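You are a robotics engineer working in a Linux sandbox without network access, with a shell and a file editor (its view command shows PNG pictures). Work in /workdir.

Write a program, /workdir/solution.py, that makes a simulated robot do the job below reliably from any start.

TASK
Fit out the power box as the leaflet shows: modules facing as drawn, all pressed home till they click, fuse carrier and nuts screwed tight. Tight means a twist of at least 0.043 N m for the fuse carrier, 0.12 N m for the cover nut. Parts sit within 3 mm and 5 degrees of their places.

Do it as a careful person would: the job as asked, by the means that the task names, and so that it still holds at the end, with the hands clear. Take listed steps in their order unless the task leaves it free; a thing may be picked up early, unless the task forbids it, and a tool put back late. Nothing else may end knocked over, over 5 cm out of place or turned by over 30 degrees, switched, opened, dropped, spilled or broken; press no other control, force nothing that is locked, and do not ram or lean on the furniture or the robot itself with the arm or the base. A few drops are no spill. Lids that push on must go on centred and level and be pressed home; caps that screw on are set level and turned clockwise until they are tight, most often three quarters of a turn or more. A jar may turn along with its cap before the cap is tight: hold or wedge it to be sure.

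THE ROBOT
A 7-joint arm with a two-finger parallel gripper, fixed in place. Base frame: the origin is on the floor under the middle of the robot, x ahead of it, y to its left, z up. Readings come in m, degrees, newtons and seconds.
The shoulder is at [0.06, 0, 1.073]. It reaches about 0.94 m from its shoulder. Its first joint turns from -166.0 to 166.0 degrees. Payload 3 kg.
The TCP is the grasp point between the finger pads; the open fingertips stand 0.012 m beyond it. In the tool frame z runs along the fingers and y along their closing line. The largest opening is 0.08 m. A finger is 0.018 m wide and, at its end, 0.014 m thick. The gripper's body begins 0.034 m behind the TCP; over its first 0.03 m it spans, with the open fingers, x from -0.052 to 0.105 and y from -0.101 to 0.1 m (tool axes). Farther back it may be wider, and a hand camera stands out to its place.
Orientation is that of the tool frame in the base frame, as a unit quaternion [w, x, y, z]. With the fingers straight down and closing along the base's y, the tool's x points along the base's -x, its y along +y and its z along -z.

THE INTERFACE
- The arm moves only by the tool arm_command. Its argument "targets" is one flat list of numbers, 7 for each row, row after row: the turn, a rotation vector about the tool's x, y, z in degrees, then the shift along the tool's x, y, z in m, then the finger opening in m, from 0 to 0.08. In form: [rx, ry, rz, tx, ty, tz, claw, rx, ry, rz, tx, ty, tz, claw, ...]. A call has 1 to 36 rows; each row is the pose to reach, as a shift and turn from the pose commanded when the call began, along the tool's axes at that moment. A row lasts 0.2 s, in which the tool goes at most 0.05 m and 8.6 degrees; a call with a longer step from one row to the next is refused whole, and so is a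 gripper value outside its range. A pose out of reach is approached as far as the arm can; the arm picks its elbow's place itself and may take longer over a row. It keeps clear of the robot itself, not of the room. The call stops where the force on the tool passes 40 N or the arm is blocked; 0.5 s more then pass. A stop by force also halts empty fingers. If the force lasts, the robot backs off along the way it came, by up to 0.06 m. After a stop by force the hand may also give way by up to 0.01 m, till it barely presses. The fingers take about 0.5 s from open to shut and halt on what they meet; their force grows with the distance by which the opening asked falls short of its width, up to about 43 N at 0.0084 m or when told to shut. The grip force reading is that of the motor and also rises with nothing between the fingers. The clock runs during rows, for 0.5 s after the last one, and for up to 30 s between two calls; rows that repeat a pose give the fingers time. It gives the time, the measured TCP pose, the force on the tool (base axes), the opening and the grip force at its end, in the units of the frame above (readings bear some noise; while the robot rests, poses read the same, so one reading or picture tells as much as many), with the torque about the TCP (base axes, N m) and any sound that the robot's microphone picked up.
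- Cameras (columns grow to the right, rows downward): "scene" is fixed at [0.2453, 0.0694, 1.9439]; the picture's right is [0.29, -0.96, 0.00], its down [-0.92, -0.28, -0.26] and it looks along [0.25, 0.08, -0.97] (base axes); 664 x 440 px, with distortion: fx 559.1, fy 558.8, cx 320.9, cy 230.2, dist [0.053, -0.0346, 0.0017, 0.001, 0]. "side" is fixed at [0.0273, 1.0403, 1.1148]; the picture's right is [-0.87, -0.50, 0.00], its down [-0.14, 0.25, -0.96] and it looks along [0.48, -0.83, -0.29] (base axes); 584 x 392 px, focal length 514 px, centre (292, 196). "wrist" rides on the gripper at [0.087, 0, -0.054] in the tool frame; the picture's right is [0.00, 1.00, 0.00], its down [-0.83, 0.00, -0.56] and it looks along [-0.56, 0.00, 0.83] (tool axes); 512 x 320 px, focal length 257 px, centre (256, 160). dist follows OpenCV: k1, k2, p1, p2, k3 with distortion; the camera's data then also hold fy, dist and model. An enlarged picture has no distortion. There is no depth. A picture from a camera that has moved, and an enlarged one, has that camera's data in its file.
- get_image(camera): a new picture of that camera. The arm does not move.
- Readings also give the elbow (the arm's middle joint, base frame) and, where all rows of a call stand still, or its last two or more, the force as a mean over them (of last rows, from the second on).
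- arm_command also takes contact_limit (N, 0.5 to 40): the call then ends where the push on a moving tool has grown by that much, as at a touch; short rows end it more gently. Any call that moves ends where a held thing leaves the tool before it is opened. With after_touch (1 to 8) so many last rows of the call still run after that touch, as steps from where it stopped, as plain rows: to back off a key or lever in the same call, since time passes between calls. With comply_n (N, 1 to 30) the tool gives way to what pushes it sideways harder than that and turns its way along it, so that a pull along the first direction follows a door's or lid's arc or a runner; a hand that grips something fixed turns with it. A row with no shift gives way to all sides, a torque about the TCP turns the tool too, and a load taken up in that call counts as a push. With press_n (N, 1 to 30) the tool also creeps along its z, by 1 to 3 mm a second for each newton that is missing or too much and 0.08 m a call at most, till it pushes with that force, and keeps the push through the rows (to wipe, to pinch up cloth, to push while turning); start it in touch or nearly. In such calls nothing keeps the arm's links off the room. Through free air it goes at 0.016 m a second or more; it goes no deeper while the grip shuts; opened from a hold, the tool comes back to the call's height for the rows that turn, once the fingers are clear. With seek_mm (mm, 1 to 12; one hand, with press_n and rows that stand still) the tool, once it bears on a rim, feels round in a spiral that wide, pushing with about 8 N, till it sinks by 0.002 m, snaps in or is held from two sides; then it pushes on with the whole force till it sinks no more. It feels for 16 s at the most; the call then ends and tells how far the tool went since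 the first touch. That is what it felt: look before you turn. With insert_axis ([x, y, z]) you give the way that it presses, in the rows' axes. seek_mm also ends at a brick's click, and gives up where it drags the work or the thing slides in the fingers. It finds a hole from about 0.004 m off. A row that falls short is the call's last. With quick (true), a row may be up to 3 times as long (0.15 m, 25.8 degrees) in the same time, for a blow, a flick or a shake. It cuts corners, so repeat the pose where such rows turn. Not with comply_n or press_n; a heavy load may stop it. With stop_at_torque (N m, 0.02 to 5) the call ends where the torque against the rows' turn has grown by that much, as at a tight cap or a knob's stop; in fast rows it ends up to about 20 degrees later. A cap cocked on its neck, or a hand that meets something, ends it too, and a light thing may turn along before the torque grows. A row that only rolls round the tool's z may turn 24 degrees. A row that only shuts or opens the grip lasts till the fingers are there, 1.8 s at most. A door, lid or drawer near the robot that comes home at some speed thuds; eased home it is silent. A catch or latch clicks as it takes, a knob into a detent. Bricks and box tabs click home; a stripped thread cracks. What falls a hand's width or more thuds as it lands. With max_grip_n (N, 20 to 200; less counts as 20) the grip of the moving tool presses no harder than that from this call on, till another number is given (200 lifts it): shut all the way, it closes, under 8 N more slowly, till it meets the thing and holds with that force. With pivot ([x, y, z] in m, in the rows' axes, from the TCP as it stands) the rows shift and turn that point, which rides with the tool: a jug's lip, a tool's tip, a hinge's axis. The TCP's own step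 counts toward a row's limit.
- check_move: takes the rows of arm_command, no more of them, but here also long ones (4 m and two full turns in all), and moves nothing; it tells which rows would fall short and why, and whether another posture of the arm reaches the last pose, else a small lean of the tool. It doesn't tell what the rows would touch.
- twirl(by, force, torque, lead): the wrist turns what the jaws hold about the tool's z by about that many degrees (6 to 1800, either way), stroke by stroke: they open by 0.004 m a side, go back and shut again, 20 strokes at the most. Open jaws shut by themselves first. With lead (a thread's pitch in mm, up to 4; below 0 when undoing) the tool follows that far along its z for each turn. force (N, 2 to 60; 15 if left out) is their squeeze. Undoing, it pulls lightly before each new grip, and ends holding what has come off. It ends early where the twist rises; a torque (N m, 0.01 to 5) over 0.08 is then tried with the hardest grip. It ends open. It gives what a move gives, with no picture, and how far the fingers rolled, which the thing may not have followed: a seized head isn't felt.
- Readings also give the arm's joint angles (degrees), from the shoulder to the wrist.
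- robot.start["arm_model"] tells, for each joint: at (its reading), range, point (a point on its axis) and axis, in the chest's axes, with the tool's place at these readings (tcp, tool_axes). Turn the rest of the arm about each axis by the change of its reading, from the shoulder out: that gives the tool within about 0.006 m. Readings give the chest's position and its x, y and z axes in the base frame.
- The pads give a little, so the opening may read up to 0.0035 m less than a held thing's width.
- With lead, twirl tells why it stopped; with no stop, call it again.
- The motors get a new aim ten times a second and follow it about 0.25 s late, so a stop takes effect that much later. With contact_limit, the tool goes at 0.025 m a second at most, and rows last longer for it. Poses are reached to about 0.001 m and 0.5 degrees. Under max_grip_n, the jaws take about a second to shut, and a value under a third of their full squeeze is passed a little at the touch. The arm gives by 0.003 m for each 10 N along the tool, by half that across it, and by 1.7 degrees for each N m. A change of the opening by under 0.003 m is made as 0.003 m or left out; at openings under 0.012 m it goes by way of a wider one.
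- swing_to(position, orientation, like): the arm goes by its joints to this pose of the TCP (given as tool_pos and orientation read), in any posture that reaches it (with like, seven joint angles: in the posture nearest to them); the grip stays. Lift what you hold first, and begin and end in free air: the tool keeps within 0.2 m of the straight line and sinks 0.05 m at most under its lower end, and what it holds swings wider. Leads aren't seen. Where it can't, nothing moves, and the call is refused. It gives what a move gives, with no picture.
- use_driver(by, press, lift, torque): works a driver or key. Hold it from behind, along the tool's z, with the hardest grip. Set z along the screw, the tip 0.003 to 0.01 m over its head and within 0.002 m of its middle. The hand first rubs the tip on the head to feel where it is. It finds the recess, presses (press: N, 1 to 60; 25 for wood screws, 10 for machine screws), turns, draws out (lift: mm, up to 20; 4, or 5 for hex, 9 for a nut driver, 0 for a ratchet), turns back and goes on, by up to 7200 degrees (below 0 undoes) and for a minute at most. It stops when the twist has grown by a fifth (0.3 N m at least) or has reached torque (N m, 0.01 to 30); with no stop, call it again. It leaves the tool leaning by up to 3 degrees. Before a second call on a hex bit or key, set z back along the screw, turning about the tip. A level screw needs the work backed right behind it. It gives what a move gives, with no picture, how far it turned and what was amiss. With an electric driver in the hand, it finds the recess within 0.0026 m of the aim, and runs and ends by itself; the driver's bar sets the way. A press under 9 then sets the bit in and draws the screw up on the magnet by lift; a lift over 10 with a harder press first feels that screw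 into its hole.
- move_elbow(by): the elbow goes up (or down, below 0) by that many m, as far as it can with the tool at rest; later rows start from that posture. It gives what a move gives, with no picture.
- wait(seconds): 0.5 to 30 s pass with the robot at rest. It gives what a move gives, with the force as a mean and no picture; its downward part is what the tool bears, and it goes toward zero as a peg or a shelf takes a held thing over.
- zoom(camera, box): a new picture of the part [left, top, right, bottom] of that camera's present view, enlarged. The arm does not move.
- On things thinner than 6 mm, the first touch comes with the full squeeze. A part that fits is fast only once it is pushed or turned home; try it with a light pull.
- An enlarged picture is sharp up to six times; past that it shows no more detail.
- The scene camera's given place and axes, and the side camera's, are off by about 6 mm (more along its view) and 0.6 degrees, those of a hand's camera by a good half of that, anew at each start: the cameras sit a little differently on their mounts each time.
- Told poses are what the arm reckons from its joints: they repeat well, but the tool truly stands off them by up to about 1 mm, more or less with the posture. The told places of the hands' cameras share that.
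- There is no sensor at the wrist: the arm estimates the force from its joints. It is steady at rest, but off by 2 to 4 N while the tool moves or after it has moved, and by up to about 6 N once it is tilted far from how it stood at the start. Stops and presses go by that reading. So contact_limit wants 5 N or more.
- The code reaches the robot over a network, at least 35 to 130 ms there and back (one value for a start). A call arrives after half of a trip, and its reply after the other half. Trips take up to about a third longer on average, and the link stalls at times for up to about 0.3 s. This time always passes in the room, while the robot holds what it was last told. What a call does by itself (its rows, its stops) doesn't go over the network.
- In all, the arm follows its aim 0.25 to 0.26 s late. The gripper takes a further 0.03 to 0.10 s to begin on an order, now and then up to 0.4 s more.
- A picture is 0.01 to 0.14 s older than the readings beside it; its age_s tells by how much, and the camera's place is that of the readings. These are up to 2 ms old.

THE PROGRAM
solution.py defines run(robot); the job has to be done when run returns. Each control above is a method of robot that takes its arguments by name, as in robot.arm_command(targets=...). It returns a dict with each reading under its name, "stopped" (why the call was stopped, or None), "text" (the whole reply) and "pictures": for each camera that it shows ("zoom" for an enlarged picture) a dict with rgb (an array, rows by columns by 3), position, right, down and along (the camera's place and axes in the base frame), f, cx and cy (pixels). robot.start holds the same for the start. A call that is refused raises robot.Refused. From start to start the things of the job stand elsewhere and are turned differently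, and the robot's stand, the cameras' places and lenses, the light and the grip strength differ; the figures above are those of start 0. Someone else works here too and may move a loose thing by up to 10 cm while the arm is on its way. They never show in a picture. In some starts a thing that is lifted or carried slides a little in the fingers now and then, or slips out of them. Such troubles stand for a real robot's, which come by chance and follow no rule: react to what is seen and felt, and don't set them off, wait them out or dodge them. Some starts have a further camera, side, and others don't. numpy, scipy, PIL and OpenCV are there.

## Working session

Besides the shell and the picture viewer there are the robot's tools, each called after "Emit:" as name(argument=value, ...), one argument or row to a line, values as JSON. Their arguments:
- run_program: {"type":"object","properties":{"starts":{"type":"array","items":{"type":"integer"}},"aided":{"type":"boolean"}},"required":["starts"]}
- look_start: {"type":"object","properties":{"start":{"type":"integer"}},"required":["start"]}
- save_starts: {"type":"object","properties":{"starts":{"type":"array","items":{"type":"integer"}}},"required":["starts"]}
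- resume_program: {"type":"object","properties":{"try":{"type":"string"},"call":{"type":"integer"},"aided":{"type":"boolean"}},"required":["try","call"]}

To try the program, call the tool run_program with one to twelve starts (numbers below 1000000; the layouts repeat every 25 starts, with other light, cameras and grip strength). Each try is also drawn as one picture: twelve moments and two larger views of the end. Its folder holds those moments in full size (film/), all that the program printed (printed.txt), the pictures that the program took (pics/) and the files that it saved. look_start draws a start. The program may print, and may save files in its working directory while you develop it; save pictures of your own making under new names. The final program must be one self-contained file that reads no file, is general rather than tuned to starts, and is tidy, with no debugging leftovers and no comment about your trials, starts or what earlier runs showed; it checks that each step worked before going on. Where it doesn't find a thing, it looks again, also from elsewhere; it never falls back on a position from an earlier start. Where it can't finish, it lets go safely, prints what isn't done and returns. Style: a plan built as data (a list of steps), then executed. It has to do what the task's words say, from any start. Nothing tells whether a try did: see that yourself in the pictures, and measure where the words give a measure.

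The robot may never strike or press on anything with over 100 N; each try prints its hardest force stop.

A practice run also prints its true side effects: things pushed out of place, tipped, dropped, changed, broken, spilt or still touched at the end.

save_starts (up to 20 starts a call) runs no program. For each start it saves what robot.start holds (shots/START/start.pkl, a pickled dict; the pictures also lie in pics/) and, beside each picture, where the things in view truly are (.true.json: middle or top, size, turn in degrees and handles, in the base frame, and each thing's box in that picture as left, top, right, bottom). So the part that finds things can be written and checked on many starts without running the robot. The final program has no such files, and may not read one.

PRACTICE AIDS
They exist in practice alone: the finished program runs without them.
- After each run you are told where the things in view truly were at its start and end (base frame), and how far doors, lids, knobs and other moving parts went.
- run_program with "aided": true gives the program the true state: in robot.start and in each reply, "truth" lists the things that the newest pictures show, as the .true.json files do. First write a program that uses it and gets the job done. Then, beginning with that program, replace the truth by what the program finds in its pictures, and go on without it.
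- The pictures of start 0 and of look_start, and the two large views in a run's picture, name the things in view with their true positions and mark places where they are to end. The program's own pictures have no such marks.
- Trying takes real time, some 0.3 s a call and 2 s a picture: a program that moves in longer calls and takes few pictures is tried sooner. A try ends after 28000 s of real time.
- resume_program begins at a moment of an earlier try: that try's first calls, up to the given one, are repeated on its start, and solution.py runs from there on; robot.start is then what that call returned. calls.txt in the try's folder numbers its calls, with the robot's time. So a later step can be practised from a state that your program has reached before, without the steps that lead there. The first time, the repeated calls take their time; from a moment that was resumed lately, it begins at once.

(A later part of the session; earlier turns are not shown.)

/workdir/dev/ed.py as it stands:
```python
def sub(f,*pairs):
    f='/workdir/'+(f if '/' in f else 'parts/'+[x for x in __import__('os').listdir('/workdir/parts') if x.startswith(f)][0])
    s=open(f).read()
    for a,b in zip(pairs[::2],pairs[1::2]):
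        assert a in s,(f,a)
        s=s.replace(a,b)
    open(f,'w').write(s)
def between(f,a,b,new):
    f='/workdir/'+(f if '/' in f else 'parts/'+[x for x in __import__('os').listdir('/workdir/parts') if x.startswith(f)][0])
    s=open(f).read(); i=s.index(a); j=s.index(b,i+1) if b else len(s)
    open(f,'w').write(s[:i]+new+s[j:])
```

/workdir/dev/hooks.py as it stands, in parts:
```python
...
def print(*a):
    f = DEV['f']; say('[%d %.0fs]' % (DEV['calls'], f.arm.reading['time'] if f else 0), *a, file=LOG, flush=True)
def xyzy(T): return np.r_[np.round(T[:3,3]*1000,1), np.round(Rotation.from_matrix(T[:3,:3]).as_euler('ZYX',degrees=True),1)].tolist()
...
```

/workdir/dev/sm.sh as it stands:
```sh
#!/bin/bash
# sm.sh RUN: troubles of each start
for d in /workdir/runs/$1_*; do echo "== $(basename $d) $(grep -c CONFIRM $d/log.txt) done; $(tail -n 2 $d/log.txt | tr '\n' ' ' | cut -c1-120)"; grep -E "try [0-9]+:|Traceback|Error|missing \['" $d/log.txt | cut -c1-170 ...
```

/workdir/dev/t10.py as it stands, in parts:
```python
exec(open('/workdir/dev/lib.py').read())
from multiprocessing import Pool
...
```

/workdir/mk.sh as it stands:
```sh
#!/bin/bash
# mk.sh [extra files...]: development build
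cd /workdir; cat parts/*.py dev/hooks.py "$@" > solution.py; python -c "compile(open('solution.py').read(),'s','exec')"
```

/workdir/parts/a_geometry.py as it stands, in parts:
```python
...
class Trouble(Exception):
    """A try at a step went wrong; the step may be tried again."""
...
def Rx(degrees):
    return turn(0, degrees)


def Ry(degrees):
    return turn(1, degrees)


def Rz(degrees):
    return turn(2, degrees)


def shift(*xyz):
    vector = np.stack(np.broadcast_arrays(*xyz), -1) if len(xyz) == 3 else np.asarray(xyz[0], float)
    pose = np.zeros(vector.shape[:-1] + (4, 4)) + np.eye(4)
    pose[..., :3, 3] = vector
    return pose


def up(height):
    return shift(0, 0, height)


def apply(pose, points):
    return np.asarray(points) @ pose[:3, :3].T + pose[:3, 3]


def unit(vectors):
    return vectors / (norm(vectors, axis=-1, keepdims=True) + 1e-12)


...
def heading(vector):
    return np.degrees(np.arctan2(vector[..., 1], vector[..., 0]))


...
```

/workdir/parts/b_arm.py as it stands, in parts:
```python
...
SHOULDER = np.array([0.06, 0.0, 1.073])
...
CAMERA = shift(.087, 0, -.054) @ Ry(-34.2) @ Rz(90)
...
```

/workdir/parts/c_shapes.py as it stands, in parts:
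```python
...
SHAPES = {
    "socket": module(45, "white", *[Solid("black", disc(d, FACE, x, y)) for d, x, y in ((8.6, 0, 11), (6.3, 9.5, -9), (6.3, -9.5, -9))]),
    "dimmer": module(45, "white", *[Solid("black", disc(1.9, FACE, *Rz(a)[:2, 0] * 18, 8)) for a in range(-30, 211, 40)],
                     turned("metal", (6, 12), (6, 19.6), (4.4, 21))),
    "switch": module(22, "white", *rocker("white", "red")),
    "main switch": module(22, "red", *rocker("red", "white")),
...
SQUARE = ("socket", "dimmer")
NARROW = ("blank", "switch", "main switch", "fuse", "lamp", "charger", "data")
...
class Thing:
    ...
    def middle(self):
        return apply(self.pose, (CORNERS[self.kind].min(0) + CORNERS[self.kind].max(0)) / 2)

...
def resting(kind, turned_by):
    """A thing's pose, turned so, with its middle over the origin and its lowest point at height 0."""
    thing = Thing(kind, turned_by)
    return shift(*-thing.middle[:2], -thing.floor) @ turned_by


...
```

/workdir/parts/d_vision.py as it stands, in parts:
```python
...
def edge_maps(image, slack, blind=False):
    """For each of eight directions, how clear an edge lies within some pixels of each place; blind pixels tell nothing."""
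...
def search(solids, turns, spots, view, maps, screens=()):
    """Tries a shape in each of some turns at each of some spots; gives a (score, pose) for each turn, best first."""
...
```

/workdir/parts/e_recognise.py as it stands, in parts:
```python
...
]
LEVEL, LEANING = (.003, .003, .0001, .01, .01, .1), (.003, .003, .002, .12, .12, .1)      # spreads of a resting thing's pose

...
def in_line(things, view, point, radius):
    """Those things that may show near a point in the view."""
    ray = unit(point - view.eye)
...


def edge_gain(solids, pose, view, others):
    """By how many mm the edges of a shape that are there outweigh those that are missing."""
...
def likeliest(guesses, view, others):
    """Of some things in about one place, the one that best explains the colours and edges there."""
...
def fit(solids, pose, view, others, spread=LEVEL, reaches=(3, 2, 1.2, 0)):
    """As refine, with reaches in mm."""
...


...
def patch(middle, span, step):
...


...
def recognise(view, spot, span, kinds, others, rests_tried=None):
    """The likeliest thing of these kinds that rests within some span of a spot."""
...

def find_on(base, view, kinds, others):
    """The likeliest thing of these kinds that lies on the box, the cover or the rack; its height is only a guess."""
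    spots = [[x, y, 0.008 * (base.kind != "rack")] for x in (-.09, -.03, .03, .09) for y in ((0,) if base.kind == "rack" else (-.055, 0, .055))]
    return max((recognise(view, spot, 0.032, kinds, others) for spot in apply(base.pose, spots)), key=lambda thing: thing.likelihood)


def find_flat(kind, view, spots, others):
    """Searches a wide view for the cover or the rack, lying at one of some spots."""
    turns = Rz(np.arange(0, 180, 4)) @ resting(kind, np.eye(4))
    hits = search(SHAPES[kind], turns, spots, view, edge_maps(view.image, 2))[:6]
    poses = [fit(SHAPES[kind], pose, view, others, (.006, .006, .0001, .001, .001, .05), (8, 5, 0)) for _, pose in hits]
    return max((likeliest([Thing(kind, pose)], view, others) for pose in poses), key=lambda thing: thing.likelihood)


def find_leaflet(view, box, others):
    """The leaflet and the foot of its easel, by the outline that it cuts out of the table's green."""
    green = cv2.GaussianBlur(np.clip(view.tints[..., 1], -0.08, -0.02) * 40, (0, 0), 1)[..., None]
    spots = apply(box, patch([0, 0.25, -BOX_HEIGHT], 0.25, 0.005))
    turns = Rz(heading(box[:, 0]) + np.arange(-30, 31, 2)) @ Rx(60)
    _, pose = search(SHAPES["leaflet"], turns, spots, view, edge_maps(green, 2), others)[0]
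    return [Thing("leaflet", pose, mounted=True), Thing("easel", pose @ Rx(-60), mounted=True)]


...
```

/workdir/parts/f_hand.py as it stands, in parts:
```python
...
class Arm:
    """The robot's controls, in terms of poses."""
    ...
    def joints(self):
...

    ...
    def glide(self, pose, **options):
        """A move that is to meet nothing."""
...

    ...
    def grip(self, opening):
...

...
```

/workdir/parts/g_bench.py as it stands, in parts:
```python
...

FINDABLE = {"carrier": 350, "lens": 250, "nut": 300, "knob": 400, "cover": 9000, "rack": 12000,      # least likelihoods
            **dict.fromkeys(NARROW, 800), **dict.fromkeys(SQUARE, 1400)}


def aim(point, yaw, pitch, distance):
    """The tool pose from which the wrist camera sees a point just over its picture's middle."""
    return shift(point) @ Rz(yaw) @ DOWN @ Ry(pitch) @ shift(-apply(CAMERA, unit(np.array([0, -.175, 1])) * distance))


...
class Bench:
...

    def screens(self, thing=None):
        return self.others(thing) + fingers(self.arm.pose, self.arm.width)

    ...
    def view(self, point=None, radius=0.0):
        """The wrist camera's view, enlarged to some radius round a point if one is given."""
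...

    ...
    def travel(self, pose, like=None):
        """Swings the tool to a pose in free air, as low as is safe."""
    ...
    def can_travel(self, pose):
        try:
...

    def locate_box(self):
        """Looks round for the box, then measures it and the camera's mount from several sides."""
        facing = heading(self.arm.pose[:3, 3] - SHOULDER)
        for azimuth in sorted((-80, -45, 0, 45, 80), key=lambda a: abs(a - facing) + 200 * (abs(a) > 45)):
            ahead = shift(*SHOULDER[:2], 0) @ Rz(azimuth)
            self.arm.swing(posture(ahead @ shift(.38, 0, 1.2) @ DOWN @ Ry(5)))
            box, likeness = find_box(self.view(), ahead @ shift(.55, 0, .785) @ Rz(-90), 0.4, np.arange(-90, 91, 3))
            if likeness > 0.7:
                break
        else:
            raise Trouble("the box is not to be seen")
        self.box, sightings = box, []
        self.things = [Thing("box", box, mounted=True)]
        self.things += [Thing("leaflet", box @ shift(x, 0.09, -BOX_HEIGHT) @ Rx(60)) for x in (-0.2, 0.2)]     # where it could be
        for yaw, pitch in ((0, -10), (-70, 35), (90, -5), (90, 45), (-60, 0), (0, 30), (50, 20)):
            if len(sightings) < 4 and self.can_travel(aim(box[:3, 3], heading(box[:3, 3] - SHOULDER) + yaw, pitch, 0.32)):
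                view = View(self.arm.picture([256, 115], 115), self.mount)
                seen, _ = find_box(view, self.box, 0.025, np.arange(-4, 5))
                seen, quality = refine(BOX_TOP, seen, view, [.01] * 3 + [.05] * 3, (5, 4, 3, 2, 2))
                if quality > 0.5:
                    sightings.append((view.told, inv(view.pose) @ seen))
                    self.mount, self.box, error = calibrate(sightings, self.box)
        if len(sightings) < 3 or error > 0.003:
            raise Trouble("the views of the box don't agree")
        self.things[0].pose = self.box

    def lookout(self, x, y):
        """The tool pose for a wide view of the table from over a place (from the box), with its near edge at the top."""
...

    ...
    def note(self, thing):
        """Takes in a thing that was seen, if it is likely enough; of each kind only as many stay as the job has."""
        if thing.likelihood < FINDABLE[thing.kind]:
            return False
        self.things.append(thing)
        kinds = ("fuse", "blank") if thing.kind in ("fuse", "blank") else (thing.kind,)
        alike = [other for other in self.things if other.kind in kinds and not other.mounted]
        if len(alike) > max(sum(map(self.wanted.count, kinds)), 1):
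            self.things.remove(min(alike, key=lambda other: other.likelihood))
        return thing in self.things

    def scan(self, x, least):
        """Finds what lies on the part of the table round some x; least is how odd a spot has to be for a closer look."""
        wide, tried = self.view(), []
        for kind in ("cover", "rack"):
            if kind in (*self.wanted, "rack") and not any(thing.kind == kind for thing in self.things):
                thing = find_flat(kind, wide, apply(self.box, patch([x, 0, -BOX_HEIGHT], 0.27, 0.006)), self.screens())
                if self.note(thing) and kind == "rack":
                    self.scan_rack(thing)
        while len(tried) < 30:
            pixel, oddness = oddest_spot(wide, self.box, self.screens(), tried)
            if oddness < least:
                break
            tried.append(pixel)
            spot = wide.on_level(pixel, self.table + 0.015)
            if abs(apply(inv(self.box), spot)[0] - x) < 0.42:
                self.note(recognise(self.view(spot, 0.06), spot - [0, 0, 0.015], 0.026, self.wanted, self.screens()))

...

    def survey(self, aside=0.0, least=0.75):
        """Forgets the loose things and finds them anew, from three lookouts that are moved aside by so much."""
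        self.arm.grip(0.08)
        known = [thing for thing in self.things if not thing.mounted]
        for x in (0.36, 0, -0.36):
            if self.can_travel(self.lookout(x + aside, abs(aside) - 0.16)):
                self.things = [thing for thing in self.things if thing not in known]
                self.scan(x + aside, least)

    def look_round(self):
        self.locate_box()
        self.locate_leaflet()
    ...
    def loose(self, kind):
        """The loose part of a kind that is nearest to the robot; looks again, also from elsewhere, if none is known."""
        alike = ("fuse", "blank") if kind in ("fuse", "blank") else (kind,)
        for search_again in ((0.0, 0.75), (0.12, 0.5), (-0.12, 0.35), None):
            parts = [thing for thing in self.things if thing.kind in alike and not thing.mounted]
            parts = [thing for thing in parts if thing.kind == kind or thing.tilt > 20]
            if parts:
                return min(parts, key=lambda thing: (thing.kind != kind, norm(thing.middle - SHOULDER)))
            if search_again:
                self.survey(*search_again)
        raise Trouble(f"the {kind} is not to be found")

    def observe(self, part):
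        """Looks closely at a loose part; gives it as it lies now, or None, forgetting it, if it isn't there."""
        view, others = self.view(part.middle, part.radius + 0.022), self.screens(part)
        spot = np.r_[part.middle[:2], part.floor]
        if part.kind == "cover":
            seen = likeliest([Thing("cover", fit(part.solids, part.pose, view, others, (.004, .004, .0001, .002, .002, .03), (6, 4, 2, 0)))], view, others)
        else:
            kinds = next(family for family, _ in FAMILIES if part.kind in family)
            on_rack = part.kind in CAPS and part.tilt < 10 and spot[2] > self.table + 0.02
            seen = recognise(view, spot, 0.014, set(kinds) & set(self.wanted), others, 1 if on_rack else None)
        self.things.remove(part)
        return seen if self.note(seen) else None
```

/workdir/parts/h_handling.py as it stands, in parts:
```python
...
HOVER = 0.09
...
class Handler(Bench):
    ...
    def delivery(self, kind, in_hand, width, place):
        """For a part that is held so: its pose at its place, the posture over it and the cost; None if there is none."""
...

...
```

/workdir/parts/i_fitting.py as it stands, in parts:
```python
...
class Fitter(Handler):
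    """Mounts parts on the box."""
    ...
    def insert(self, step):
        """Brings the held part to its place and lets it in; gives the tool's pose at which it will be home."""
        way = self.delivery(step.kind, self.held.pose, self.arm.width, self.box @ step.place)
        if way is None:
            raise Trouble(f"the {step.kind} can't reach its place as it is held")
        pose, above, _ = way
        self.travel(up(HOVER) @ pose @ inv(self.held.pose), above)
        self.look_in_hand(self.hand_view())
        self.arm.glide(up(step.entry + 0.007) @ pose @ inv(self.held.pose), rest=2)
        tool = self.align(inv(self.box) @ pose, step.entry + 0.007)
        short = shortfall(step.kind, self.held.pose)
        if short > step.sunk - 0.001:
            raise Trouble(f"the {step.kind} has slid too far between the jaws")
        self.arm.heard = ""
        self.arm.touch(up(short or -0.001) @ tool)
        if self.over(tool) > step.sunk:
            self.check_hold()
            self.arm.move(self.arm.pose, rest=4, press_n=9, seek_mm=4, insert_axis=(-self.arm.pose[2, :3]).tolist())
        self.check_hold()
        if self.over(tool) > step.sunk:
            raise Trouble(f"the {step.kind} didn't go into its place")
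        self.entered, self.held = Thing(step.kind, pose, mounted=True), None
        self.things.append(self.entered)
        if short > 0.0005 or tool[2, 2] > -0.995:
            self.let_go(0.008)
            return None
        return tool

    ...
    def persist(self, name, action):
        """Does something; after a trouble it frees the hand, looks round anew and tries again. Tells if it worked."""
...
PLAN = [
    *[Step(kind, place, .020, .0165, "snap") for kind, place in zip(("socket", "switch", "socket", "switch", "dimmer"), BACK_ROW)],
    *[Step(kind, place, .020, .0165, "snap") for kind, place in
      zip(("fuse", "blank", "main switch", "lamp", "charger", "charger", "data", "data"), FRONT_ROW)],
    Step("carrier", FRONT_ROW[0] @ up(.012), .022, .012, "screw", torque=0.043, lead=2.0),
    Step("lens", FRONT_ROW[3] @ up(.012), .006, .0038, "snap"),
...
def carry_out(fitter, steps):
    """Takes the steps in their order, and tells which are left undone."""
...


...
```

```bash
cd /workdir && for r in 023 024 026; do dev/sm.sh $r 6; done 2>&1 | cut -c1-200
```

```text
== 023_start0 10 done; [517 778s] Not done: charger, data, data, carrier, lens, knob, cover, nut, nut [517 778s] END real 1183 
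[103 164s] socket, try 1: the hand met something on its way down to the socket
[431 653s] charger, try 1: there is no way to take the charger
[447 674s] charger, try 2: there is no way to take the charger
[464 699s] charger, try 3: there is no way to take the charger
[481 723s] charger, try 4: there is no way to take the charger
[498 748s] charger, try 5: there is no way to take the charger
== 023_start10 1 done; [818 1231s] Not done: switch, socket, switch, dimmer, fuse, blank, main switch, lamp, charger, charger, data, data, carr
[66 106s] switch, try 1: the hand met something on its way down to the switch
[215 328s] switch, try 2: the switch could not be brought into the hand
[365 556s] switch, try 3: the switch could not be brought into the hand
[515 786s] switch, try 4: the switch could not be brought into the hand
[667 1009s] switch, try 5: the switch could not be brought into the hand
[816 1226s] switch, try 6: the switch could not be brought into the hand
== 023_start16 1 done; [834 1298s] Not done: switch, socket, switch, dimmer, fuse, blank, main switch, lamp, charger, charger, data, data, carr
[190 289s] switch, try 1: the switch could not be brought into the hand
[343 528s] switch, try 2: the switch could not be brought into the hand
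[495 767s] switch, try 3: the switch could not be brought into the hand
[646 995s] switch, try 4: the switch could not be brought into the hand
[798 1224s] switch, try 5: the switch could not be brought into the hand
[832 1292s] switch, try 6: the jaws missed the switch
== 023_start2 17 done; [816 1411s] Not done: nut, nut [816 1411s] END real 1976 
[229 318s] dimmer, try 1: the dimmer can't reach its place as it is held
[467 667s] lamp, try 1: the lamp can't reach its place as it is held
[779 1299s] nut, try 1: the nut didn't come tight on its seat
[786 1321s] nut, try 2: the nut didn't come tight on its seat
[793 1342s] nut, try 3: the nut didn't come tight on its seat
[800 1364s] nut, try 4: the nut didn't come tight on its seat
== 023_start22 19 done; [795 1578s] The power box is fitted out. [795 1578s] END real 2132 
[468 713s] charger, try 1: the charger can't reach its place as it is held
[545 832s] data, try 1: the data can't reach its place as it is held
== 023_start3 5 done; [476 704s] Not done: fuse, blank, main switch, lamp, charger, charger, data, data, carrier, lens, knob, cover, nut, nut 
[164 240s] socket, try 1: the socket could not be brought into the hand
[360 524s] fuse, try 1: there is no way to take the fuse
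[382 558s] fuse, try 2: there is no way to take the fuse
[405 593s] fuse, try 3: there is no way to take the fuse
[428 630s] fuse, try 4: there is no way to take the fuse
[451 664s] fuse, try 5: there is no way to take the fuse
== 023_start5 3 done; [286 472s] Not done: switch, dimmer, fuse, blank, main switch, lamp, charger, charger, data, data, carrier, lens, knob, 
[68 104s] switch, try 1: the jaws missed the switch
[162 251s] switch, try 1: there is no way to take the switch
[186 289s] switch, try 2: there is no way to take the switch
[210 332s] switch, try 3: there is no way to take the switch
[235 375s] switch, try 4: there is no way to take the switch
[259 420s] switch, try 5: there is no way to take the switch
== 023_start9 5 done; [471 706s] Not done: fuse, blank, main switch, lamp, charger, charger, data, data, carrier, lens, knob, cover, nut, nut 
[153 232s] switch, try 1: the hand was stopped: stopped in row 5: the held thing left the tool; the commanded pose is now the measured one
[252 381s] switch, try 2: the hand was stopped: stopped in row 6: the force on the tool passed its limit at 40 N (the readings are from after the stop); the commanded pos
[364 540s] fuse, try 1: there is no way to take the fuse
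[385 572s] fuse, try 2: there is no way to take the fuse
[406 605s] fuse, try 3: there is no way to take the fuse
[427 636s] fuse, try 4: there is no way to take the fuse
== 024_start0 19 done; [723 1530s] The power box is fitted out. [723 1530s] END real 2250 
[287 466s] main switch, try 1: the jaws missed the main switch
[443 720s] charger, try 1: swing_to was refused: it found no way there; nothing moved
[445 721s] charger, try 2: swing_to was refused: it found no way there; nothing moved
== 024_start10 19 done; [707 1510s] The power box is fitted out. [707 1510s] END real 2170 
== 024_start14 19 done; [996 2028s] The power box is fitted out. [996 2028s] END real 2802 
[140 245s] switch, try 1: the hand was stopped: stopped in row 5: the held thing left the tool; the commanded pose is now the measured one
[328 542s] main switch, try 1: the hand was stopped: the held thing left the tool; the commanded pose is now the measured one
[508 846s] data, try 1: the hand was stopped: the held thing left the tool; the commanded pose is now the measured one
[584 986s] data, try 1: the hand was stopped: stopped in row 3: the held thing left the tool; the commanded pose is now the measured one
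[648 1093s] data, try 2: the hand was stopped: stopped in row 4: the held thing left the tool; the commanded pose is now the measured one
[708 1188s] data, try 3: the hand was stopped: stopped in row 5: the held thing left the tool; the commanded pose is now the measured one
== 024_start16 10 done; [564 966s] Not done: charger, data, data, carrier, lens, knob, cover, nut, nut [564 966s] END real 1590 
[218 367s] fuse, try 1: the hand met something on its way down to the fuse
[445 729s] charger, try 1: there is no free way to a pose
[468 770s] charger, try 2: there is no free way to a pose
[491 815s] charger, try 3: there is no free way to a pose
[515 863s] charger, try 4: there is no free way to a pose
[539 910s] charger, try 5: there is no free way to a pose
== 024_start17 19 done; [821 1745s] The power box is fitted out. [821 1745s] END real 2593 
[88 162s] switch, try 1: the hand was stopped: stopped in row 5: the held thing left the tool; the commanded pose is now the measured one
== 024_start23 19 done; [809 1686s] The power box is fitted out. [809 1686s] END real 2393 
[43 86s] SURVEY () missing ['fuse']
[506 835s] data, try 1: swing_to was refused: it found no way there; nothing moved
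[618 1014s] carrier, try 1: swing_to was refused: it found no way there; nothing moved
[773 1463s] nut, try 1: the nut doesn't sit in its place
== 024_start24 13 done; [758 1289s] Not done: carrier, lens, knob, cover, nut, nut [758 1289s] END real 1902 
[579 987s] carrier, try 1: swing_to was refused: it found no way there; nothing moved
[612 1045s] carrier, try 2: swing_to was refused: it found no way there; nothing moved
[647 1102s] carrier, try 3: swing_to was refused: it found no way there; nothing moved
[681 1159s] carrier, try 4: swing_to was refused: it found no way there; nothing moved
[715 1216s] carrier, try 5: swing_to was refused: it found no way there; nothing moved
[749 1272s] carrier, try 6: swing_to was refused: it found no way there; nothing moved
== 024_start3 19 done; [765 1585s] The power box is fitted out. [765 1585s] END real 2345 
[254 404s] fuse, try 1: swing_to was refused: it found no way there; nothing moved
== 024_start5 19 done; [770 1638s] The power box is fitted out. [770 1638s] END real 2414 
[132 226s] switch, try 1: the jaws missed the switch
[756 1535s] nut, try 1: the turning was stopped: it has come off its thread and is still held
== 024_start9 19 done; [1020 1980s] The power box is fitted out. [1020 1980s] END real 2822 
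[421 678s] charger, try 1: the hand was stopped: stopped in row 4: the held thing left the tool; the commanded pose is now the measured one
[577 903s] data, try 1: the hand was stopped: the held thing left the tool; the commanded pose is now the measured one
[705 1104s] data, try 2: the data could not be brought into the hand
[726 1137s] data, try 3: the hand was stopped: stopped in row 5: the held thing left the tool; the commanded pose is now the measured one
[769 1203s] data, try 4: the hand was stopped: stopped in row 4: the held thing left the tool; the commanded pose is now the measured one
[790 1237s] data, try 5: the hand was stopped: stopped in row 5: the held thing left the tool; the commanded pose is now the measured one
== 026_start1 7 done; [440 761s] DROP 3 carrier [-85.0, 34.0, 32.0, -15.0, 0.0, 0.0] [445 766s] END real 1115 
== 026_start11 6 done; [375 613s] DROP 3 lens [-30.0, 48.6, 32.0, -165.0, 0.0, 0.0] [380 619s] END real 969 
== 026_start12 7 done; [389 662s] DROP 3 carrier [-85.0, -33.3, 32.0, -0.0, 0.0, -0.0] [394 667s] END real 1016 
[44 80s] SURVEY () missing ['fuse']
== 026_start13 2 done; [241 420s] DROP 3 knob [30.0, -31.7, 32.0, 150.0, 0.0, 0.0] [246 426s] END real 705 
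[39 70s] SURVEY () missing ['fuse']
== 026_start15 4 done; [368 597s] DROP 3 knob [85.0, -43.1, 32.0, 180.0, 0.0, 0.0] [373 603s] END real 957 
[134 219s] socket, try 1: the hand was stopped: stopped in row 5: the held thing left the tool; the commanded pose is now the measured one
== 026_start2 6 done; [363 573s] DROP 3 lens [30.0, -44.1, 32.0, 60.0, 0.0, 0.0] [368 578s] END real 922 
== 026_start4 2 done; [178 286s] DROP 3 lens [30.0, -34.4, 32.0, 30.0, 0.0, 0.0] [183 291s] END real 524 
== 026_start6 4 done; [339 548s] DROP 3 nut [-30.0, -30.9, 32.0, 15.0, 0.0, 0.0] [344 553s] END real 901 
[79 134s] switch, try 1: the jaws missed the switch
== 026_start7 5 done; [317 525s] DROP 3 nut [85.0, -15.0, 32.0, -75.0, 0.0, 0.0] [322 531s] END real 854 
== 026_start8 6 done; [817 1454s] DROP 3 nut [85.0, -35.4, 32.0, 60.0, 0.0, 0.0] [822 1459s] END real 2255 
[44 78s] SURVEY () missing ['fuse']
[106 193s] switch, try 1: the hand was stopped: the held thing left the tool; the commanded pose is now the measured one
[135 236s] SURVEY () missing ['fuse', 'switch']
[170 308s] switch, try 2: the hand was stopped: stopped in row 5: the force on the tool passed its limit at 42 N (the readings are from after the stop); the commanded pos
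[207 370s] SURVEY () missing ['fuse', 'switch']
[216 394s] switch, try 3: the hand was stopped: stopped in row 5: the force on the tool passed its limit at 46 N (the readings are from after the stop); the commanded pos
```

```bash
cd /workdir && for d in runs/024_start14 runs/024_start9 runs/024_start17 runs/026_start15 runs/026_start8 runs/023_start9; do echo == $d; grep -B6 -E "try [0-9]+: .*held thing left" $d/log.txt | grep -E "picked|held thing left|saw|in hand|heard" | grep -v "try " | cut -c1-200; done; grep -c picked runs/024_*/log.txt
```

```text
== runs/024_start14
[136 233s]    saw switch 2570 [-214.2, -93.7, -33.8, -178.5, -80.9, 0.4] 
[321 530s]    saw main switch 5854 [-225.2, -49.8, -25.0, -142.2, -0.1, 0.0] 
[323 532s]    saw main switch 7316 [-225.6, -50.3, -25.0, -142.3, -0.0, 0.1] 
[327 540s]   picked main switch width 44.0 of 45.0 pitch -0 cost 0.3
[328 542s]      SWING FAILED [ 34.4  27.3   3.4 113.6  -2.6  39.2 -87.9] [ 47.9  22.2 -18.5 122.5   7.9  38.1   5. ] the hand was stopped: the held thing left the tool; the commanded pose is now the m
[328 542s]      SWING FAILED [ 34.4  27.3   3.4 113.6  -2.6  39.2 -87.9] [ 61.5  17.1 -40.3 131.3  18.4  37.   98. ] the hand was stopped: the held thing left the tool; the commanded pose is now the m
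[503 830s]    saw data 4925 [-177.4, 95.3, -34.0, 161.0, 80.8, 0.7] 
[507 845s]   picked data width 45.4 of 46.5 pitch -0 cost 1.6
[508 846s]      SWING FAILED [ 26.8  43.3   0.4  88.5  -0.4  48.5 -33.4] [ 44.7  26.6   1.3 118.4  -0.8  35.3 -29.5] the hand was stopped: the held thing left the tool; the commanded pose is now the m
[578 971s]    saw data 4241 [-282.1, 141.1, -33.9, -168.4, 80.8, 0.7] 
[582 982s]   picked data width 45.0 of 45.0 pitch -15 cost 0.7
[636 1074s]   picked data width 44.2 of 45.0 pitch -0 cost 0.3
[642 1082s]    saw data 4171 [-250.3, -150.0, -33.0, 106.3, 0.1, -179.8] 
[646 1090s]   picked data width 44.0 of 45.0 pitch -0 cost 0.3
[696 1171s]   picked data width 44.0 of 45.0 pitch -0 cost 0.3
[702 1177s]    saw data 3568 [-247.7, -159.9, -33.0, 94.4, -0.0, -179.9] 
[704 1180s]    saw data 3817 [-247.9, -159.6, -33.0, 94.5, -0.0, -179.8] 
[780 1301s]    saw carrier 641 [190.5, 126.7, -37.5, -138.2, 89.9, -171.9] 
[784 1315s]   picked carrier width 37.1 of 39.1 pitch 30 cost 1.8
[785 1316s]      SWING FAILED [-11.5  32.8   6.1 110.9  49.8  28.8  79.2] [ 32.3  27.1   5.6 117.6  39.   46.3  53. ] the hand was stopped: the held thing left the tool; the commanded pose is now the 
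== runs/024_start9
[408 655s]   picked charger width 45.0 of 45.0 pitch -25 cost 1.2
[415 668s]    saw charger 4037 [-250.7, -99.3, -25.0, 0.7, -0.1, -0.0] 
[417 671s]    saw charger 4278 [-251.2, -99.5, -25.0, -179.5, -0.0, 0.1] 
[570 892s]    saw data 4761 [-250.5, -99.2, -25.0, -150.2, 0.0, 0.1] 
[572 894s]    saw data 6712 [-250.7, -99.4, -25.0, -150.0, -0.1, 0.1] 
[576 901s]   picked data width 44.0 of 45.0 pitch -0 cost 0.2
[577 903s]      SWING FAILED [ 69.2  23.    6.1 120.8  -4.   36.4 -86.8] [ 65.8  21.   -7.6 122.6   3.7  37.4  -4.1] the hand was stopped: the held thing left the tool; the commanded pose is now the m
[577 903s]      SWING FAILED [ 69.2  23.    6.1 120.8  -4.   36.4 -86.8] [ 62.5  19.1 -21.3 124.3  11.3  38.4  78.5] the hand was stopped: the held thing left the tool; the commanded pose is now the m
[722 1129s]    saw data 2997 [-250.8, -99.3, -33.4, -179.5, 0.0, -179.9] 
[757 1185s]   picked data width 20.6 of 22.0 pitch 15 cost 0.4
[763 1193s]    saw data 2774 [-250.7, -99.8, -33.0, -179.4, 0.1, -180.0] 
[767 1201s]   picked data width 20.6 of 22.0 pitch 15 cost 0.4
[782 1219s]    saw nut 11 [311.4, -100.6, -44.5, 45.1, -0.0, -0.1] REJECTED
[786 1229s]    saw data 2848 [-250.9, -106.1, -33.4, -178.4, 0.1, -180.0] 
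[927 1508s]    saw cover 17034 [326.5, 29.3, -45.0, -174.1, 0.1, 0.1] 
== runs/024_start17
[84 154s]    saw switch 1860 [-280.0, -165.3, -33.8, -40.1, -78.7, -0.4] 
== runs/026_start15
[130 212s]    saw socket 4728 [-524.0, 101.9, -23.9, 36.2, 0.2, -0.1] 
== runs/026_start8
[98 178s]    saw switch 3116 [324.8, -75.2, -25.0, 130.6, -0.1, 0.0] 
[100 180s]    saw switch 2884 [325.0, -75.5, -25.0, 130.6, -0.2, 0.1] 
[104 187s]   picked switch width 44.0 of 45.0 pitch -0 cost 0.6
[106 193s]      SWING FAILED [ 52.7  27.6 -11.4 113.3   9.1  41.9  17.4] [ 86.6  36.5 -29.9  99.6  22.6  50.5  92. ] the hand was stopped: the held thing left the tool; the commanded pose is now the m
[106 193s]      SWING FAILED [ 22.9  19.3   2.8 126.9  -1.7  33.5 -58.5] [ 86.6  36.5 -29.9  99.6  22.6  50.5  92. ] the hand was stopped: the held thing left the tool; the commanded pose is now the m
== runs/023_start9
[142 217s]   picked switch width 35.2 of 37.4 pitch 15 cost 0.6
[144 217s]    in hand [6.8, 0.5, -1.2, -74.8, -2.3, 98.7] moved [-0.8  0.2  0.2] [ 0.3  0.1 -0. ] gain 98
[149 224s]    saw switch 3176 [-48.1, -174.6, -34.5, 162.2, -80.9, 0.5] 
runs/024_start0/log.txt:31
runs/024_start10/log.txt:35
runs/024_start14/log.txt:48
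runs/024_start16/log.txt:19
runs/024_start17/log.txt:37
runs/024_start23/log.txt:36
runs/024_start24/log.txt:36
runs/024_start3/log.txt:37
runs/024_start5/log.txt:35
runs/024_start9/log.txt:50
```

```bash
cd /workdir && cat > /tmp/e1.py <<'EOF'
import sys; sys.path.insert(0,'/workdir/dev')
from ed import *
between('e','def find_on(','def find_flat(','''def find_on(base, views, kinds, others):
    """Things of these kinds that may lie on the box, the cover or the rack: found in one view, their heights in another."""
    first, second = views
    rows, height = ((0,), 0) if base.kind == "rack" else ((-.055, 0, .055), 0.008)
    for spot in apply(base.pose, [[x, y, height] for x in (-.09, -.03, .03, .09) for y in rows]):
        thing = recognise(first, spot, 0.032, kinds, others)
        if thing.likelihood > FINDABLE[thing.kind] / 2:
            ray, near = thing.middle - first.eye, in_line(others, second, thing.middle, 0.04)
            poses = shift(np.outer(base.pose[2, 3] + np.arange(-0.021, 0.03, 0.0015) - thing.floor, ray / ray[2])) @ thing.pose
            poses = sorted(poses, key=lambda pose: -edge_gain(thing.solids, pose, second, near))[:4]
            seen = likeliest([Thing(thing.kind, fit(thing.solids, pose, second, near, reaches=(2, 1.2, 0))) for pose in poses], second, near)
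            seen.likelihood = (seen.likelihood + thing.likelihood) / 2 if seen.likelihood > thing.likelihood / 3 else 0
            if all(norm(seen.middle - other.middle) > 0.012 for other in others if other is not base):
                yield seen


''')
sub('e','''LEVEL, LEANING =''','''FINDABLE = {"carrier": 350, "lens": 250, "nut": 300, "knob": 400, "cover": 9000, "rack": 12000,      # least likelihoods
            **dict.fromkeys(NARROW, 800), **dict.fromkeys(SQUARE, 1400)}
LEVEL, LEANING =''')
between('g','FINDABLE =','def aim(','''SIDES = ((0, -10), (-70, 35), (90, -5), (90, 45), (-60, 0), (0, 30), (50, 20))      # yaws and pitches to look at a place from


def twins(kind):
    """The kinds that look the same as this one unless they stand upright."""
    return ("fuse", "blank") if kind in ("fuse", "blank") else (kind,)


''')
sub('g','for yaw, pitch in ((0, -10), (-70, 35), (90, -5), (90, 45), (-60, 0), (0, 30), (50, 20)):','for yaw, pitch in SIDES:',
'''        kinds = ("fuse", "blank") if thing.kind in ("fuse", "blank") else (thing.kind,)
        alike = [other for other in self.things if other.kind in kinds and not other.mounted]
        if len(alike) > max(sum(map(self.wanted.count, kinds)), 1):
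''','''        alike = self.alike(thing.kind)
        if len(alike) > max(self.needed(thing.kind), 1):
''',
'''    def screens(self, thing=None):''','''    def alike(self, kind):
        return [thing for thing in self.things if thing.kind in twins(kind) and not thing.mounted]

    def needed(self, kind):
        return sum(map(self.wanted.count, twins(kind)))

    def lacking(self):
        """The kinds of small parts of which fewer are known than the job still needs."""
        return {kind for kind in self.wanted if kind != "cover" and len(self.alike(kind)) < self.needed(kind)}

    def screens(self, thing=None):''',
'''    def survey(self''','''    def two_views(self, point, radius):
        """Views of a place from two clearly different sides, as far as they can be had."""
        views = []
        for yaw, pitch in sorted(SIDES, key=lambda side: abs(side[1] - 24)):
            pose = aim(point, heading(point - SHOULDER) + yaw, pitch, 0.32)
            ray = unit(point - (pose @ CAMERA)[:3, 3])
            if len(views) < 2 and all(ray @ unit(point - view.eye) < 0.9 for view in views) and self.can_travel(pose):
                views.append(self.view(point, radius))
        return views

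    def scan_tops(self):
        """Looks for lacking parts on the box, the cover and the rack."""
        for base in self.things[:1] + self.alike("cover") + self.alike("rack"):
            if self.lacking() and len(views := self.two_views(base.pose[:3, 3], 0.13)) == 2:
                found = list(find_on(base, views, self.lacking(), self.things))
                if found:
                    self.note(max(found, key=lambda thing: thing.likelihood / FINDABLE[thing.kind]))

    def survey(self''',
'''                self.scan(x + aside, least)
''','''                self.scan(x + aside, least)
        if known:
            self.scan_tops()
''',
'''        """The loose part of a kind that is nearest to the robot; looks again, also from elsewhere, if none is known."""
        alike = ("fuse", "blank") if kind in ("fuse", "blank") else (kind,)
''','''        """The part of a kind that lies on the box, or else nearest; looks again, also from elsewhere, if none is known."""
''',
'''            parts = [thing for thing in self.things if thing.kind in alike and not thing.mounted]
            parts = [thing for thing in parts if thing.kind == kind or thing.tilt > 20]
            if parts:
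                return min(parts, key=lambda thing: (thing.kind != kind, norm(thing.middle - SHOULDER)))
''','''            if parts := [part for part in self.alike(kind) if part.kind == kind or part.tilt > 20]:
                return min(parts, key=lambda part: (part.middle[2] < self.table + 0.038, part.kind != kind, norm(part.middle - SHOULDER)))
''',
'''not any(thing.kind == kind for thing in self.things):''','''not any(thing.kind == kind for thing in self.things):''')
sub('i','self.arm.glide(up(step.entry + 0.007) @ pose @ inv(self.held.pose), rest=2)','self.arm.glide(up(step.entry + 0.007) @ pose @ inv(self.held.pose), rest=2, contact_limit=12)')
EOF
python /tmp/e1.py && grep -n "missing \['" runs/02[346]*/log.txt | grep "^runs/[0-9]*_start[0-9]*/log.txt:[0-9]*:\[[0-9][0-9] " | cut -c1-120; grep -E "saw (fuse|blank)" runs/026_start13/log.txt runs/026_start15/log.txt runs/026_start8/log.txt runs/024_start23/log.txt | grep "\[[0-9][0-9] " | cut -c1-150
```

```text
runs/024_start23/log.txt:29:[43 86s] SURVEY () missing ['fuse']
runs/026_start12/log.txt:28:[44 80s] SURVEY () missing ['fuse']
runs/026_start13/log.txt:25:[39 70s] SURVEY () missing ['fuse']
runs/026_start8/log.txt:30:[44 78s] SURVEY () missing ['fuse']
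runs/026_start13/log.txt:[32 34s]    saw blank 1220 [-309.4, -121.8, -32.6, 142.2, -78.2, 12.0] 
runs/026_start13/log.txt:[33 34s]    saw blank 2829 [-204.5, 87.1, -34.3, -170.1, 81.0, 0.4] 
runs/026_start13/log.txt:[36 34s]    saw fuse 78 [-377.5, 160.4, -34.4, 6.2, -81.0, -0.6] REJECTED
runs/026_start15/log.txt:[31 31s]    saw blank 3008 [-421.1, 70.6, -33.1, -82.3, -81.0, -0.5] 
runs/026_start15/log.txt:[33 31s]    saw fuse 3130 [-251.3, -78.5, -33.2, 152.4, 88.8, -16.5] 
runs/026_start15/log.txt:[36 31s]    saw blank 112 [128.4, -11.4, -23.5, 90.2, 0.0, 76.3] REJECTED
runs/026_start8/log.txt:[35 43s]    saw blank 1598 [-304.1, -110.6, -34.0, 95.8, 81.0, -1.0] 
runs/026_start8/log.txt:[36 43s]    saw blank 2581 [-264.6, 64.1, -33.9, 23.1, 81.1, 0.1] 
runs/026_start8/log.txt:[38 43s]    saw fuse 144 [-342.6, -18.7, -33.9, -161.2, 81.0, -0.6] REJECTED
runs/024_start23/log.txt:[35 52s]    saw blank 2723 [-336.9, -104.7, -34.5, -150.4, -88.0, 52.0] 
runs/024_start23/log.txt:[37 52s]    saw blank 2570 [-296.4, 24.1, -35.0, -69.5, 81.0, 0.5] 
```

```bash
cd /workdir && cat > /tmp/e2.py <<'EOF'
import sys; sys.path.insert(0,'/workdir/dev')
from ed import *
between('e','def find_flat(','def find_leaflet(','''def find_flat(kind, view, spots, others, lean=0):
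    """Searches a wide view for the cover or the rack, lying at one of some spots and leaning by up to so much."""
    leans = [Rx(x) @ Ry(y) for x, y in product(range(-lean, lean + 1, 12), repeat=2) if np.hypot(x, y) <= lean]
    turns = np.concatenate([Rz(np.arange(0, 180, 4)) @ leaning @ resting(kind, np.eye(4)) for leaning in leans])
    hits = search(SHAPES[kind], turns, spots, view, edge_maps(view.image, 2))[:6 + lean]
    spread = (.006, .006, .01, .1, .1, .05) if lean else (.006, .006, .0001, .001, .001, .05)
    poses = [fit(SHAPES[kind], pose, view, others, spread, (8, 5, 0)) for _, pose in hits]
    return max((likeliest([Thing(kind, pose)], view, others) for pose in poses), key=lambda thing: thing.likelihood)


''')
sub('g','''        if known:
            self.scan_tops()
''','''        self.scan_tops()
''',
'''        """Looks for lacking parts on the box, the cover and the rack."""
''','''        """Looks for what is lacking on the box, the cover and the rack."""
        if self.needed("cover") and not self.alike("cover") and self.can_travel(self.lookout(0, -0.16)):
            spots = np.vstack([patch([0, 0, height], 0.2, 0.007) for height in (-0.015, 0.02)])
            self.note(find_flat("cover", self.view(), apply(self.box, spots), self.screens(), lean=24))
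''',
'''            seen = likeliest([Thing("cover", fit(part.solids, part.pose, view, others, (.004, .004, .0001, .002, .002, .03), (6, 4, 2, 0)))], view, others)
''','''            spread = (.004, .004, .0001, .002, .002, .03) if part.pose[2, 3] < self.table + 0.002 else (.004, .004, .006, .06, .06, .03)
            seen = likeliest([Thing("cover", fit(part.solids, part.pose, view, others, spread, (6, 4, 2, 0)))], view, others)
''')
EOF
python /tmp/e2.py
cat > dev/x3.py <<'EOF'
def dev_run(robot):
    f = Fitter(Arm(robot), [s.kind for s in PLAN]); arm = f.arm
    seed = int(abs(arm.joints[0]) * 10 + abs(arm.joints[3]) * 1000 + robot.start['pictures']['wrist']['rgb'].sum() % 1000); rng = np.random.default_rng(seed)
    todo = [PLAN[i] for i in (*rng.choice(13, 2, replace=False), *rng.choice([13, 14, 15, 17, 18], 2, replace=False), 16)]
    old = Fitter.insert
    def insert(self, step):
        if not any(s is step for s in todo): return old(self, step)
        todo[:] = [s for s in todo if s is not step]
        pose, above, _ = self.delivery(step.kind, self.held.pose, arm.width, self.box @ step.place)
        self.travel(up(HOVER) @ pose @ inv(self.held.pose), above)
        local = (inv(self.box) @ pose)[:3, 3]
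        if step.kind == 'cover': d = np.r_[rng.uniform(-.1, .1), rng.uniform(-.1, 0.02), .05]; yaw = rng.uniform(-40, 40)
        else: d = np.r_[-local[:2] * rng.uniform(0, .6) + rng.normal(size=2) * .008, step.entry + .02 + .012 * (step.kind == 'nut')]; yaw = rng.uniform(-30, 30)
        arm.glide(shift(self.box[:3, :3] @ d) @ pose @ Rz(yaw) @ inv(self.held.pose), rest=1)
        print('DROP', step.kind, xyzy(inv(self.box) @ arm.pose @ self.held.pose))
        arm.grip(.08); self.held = None
        raise Trouble('injected drop')
    Fitter.insert = insert
    undone = carry_out(f, PLAN) if f.persist("looking round", f.look_round) else PLAN
    f.persist("clearing the hand", f.stand_clear)
    print("Not done: " + ", ".join(step.kind for step in undone) if undone else "The power box is fitted out.")
EOF
./mk.sh dev/x3.py; df -h /workdir | tail -1; du -sh runs
```

```text
/dev/vda        252G  6.6G   75G   9% /
5.0G	runs
```

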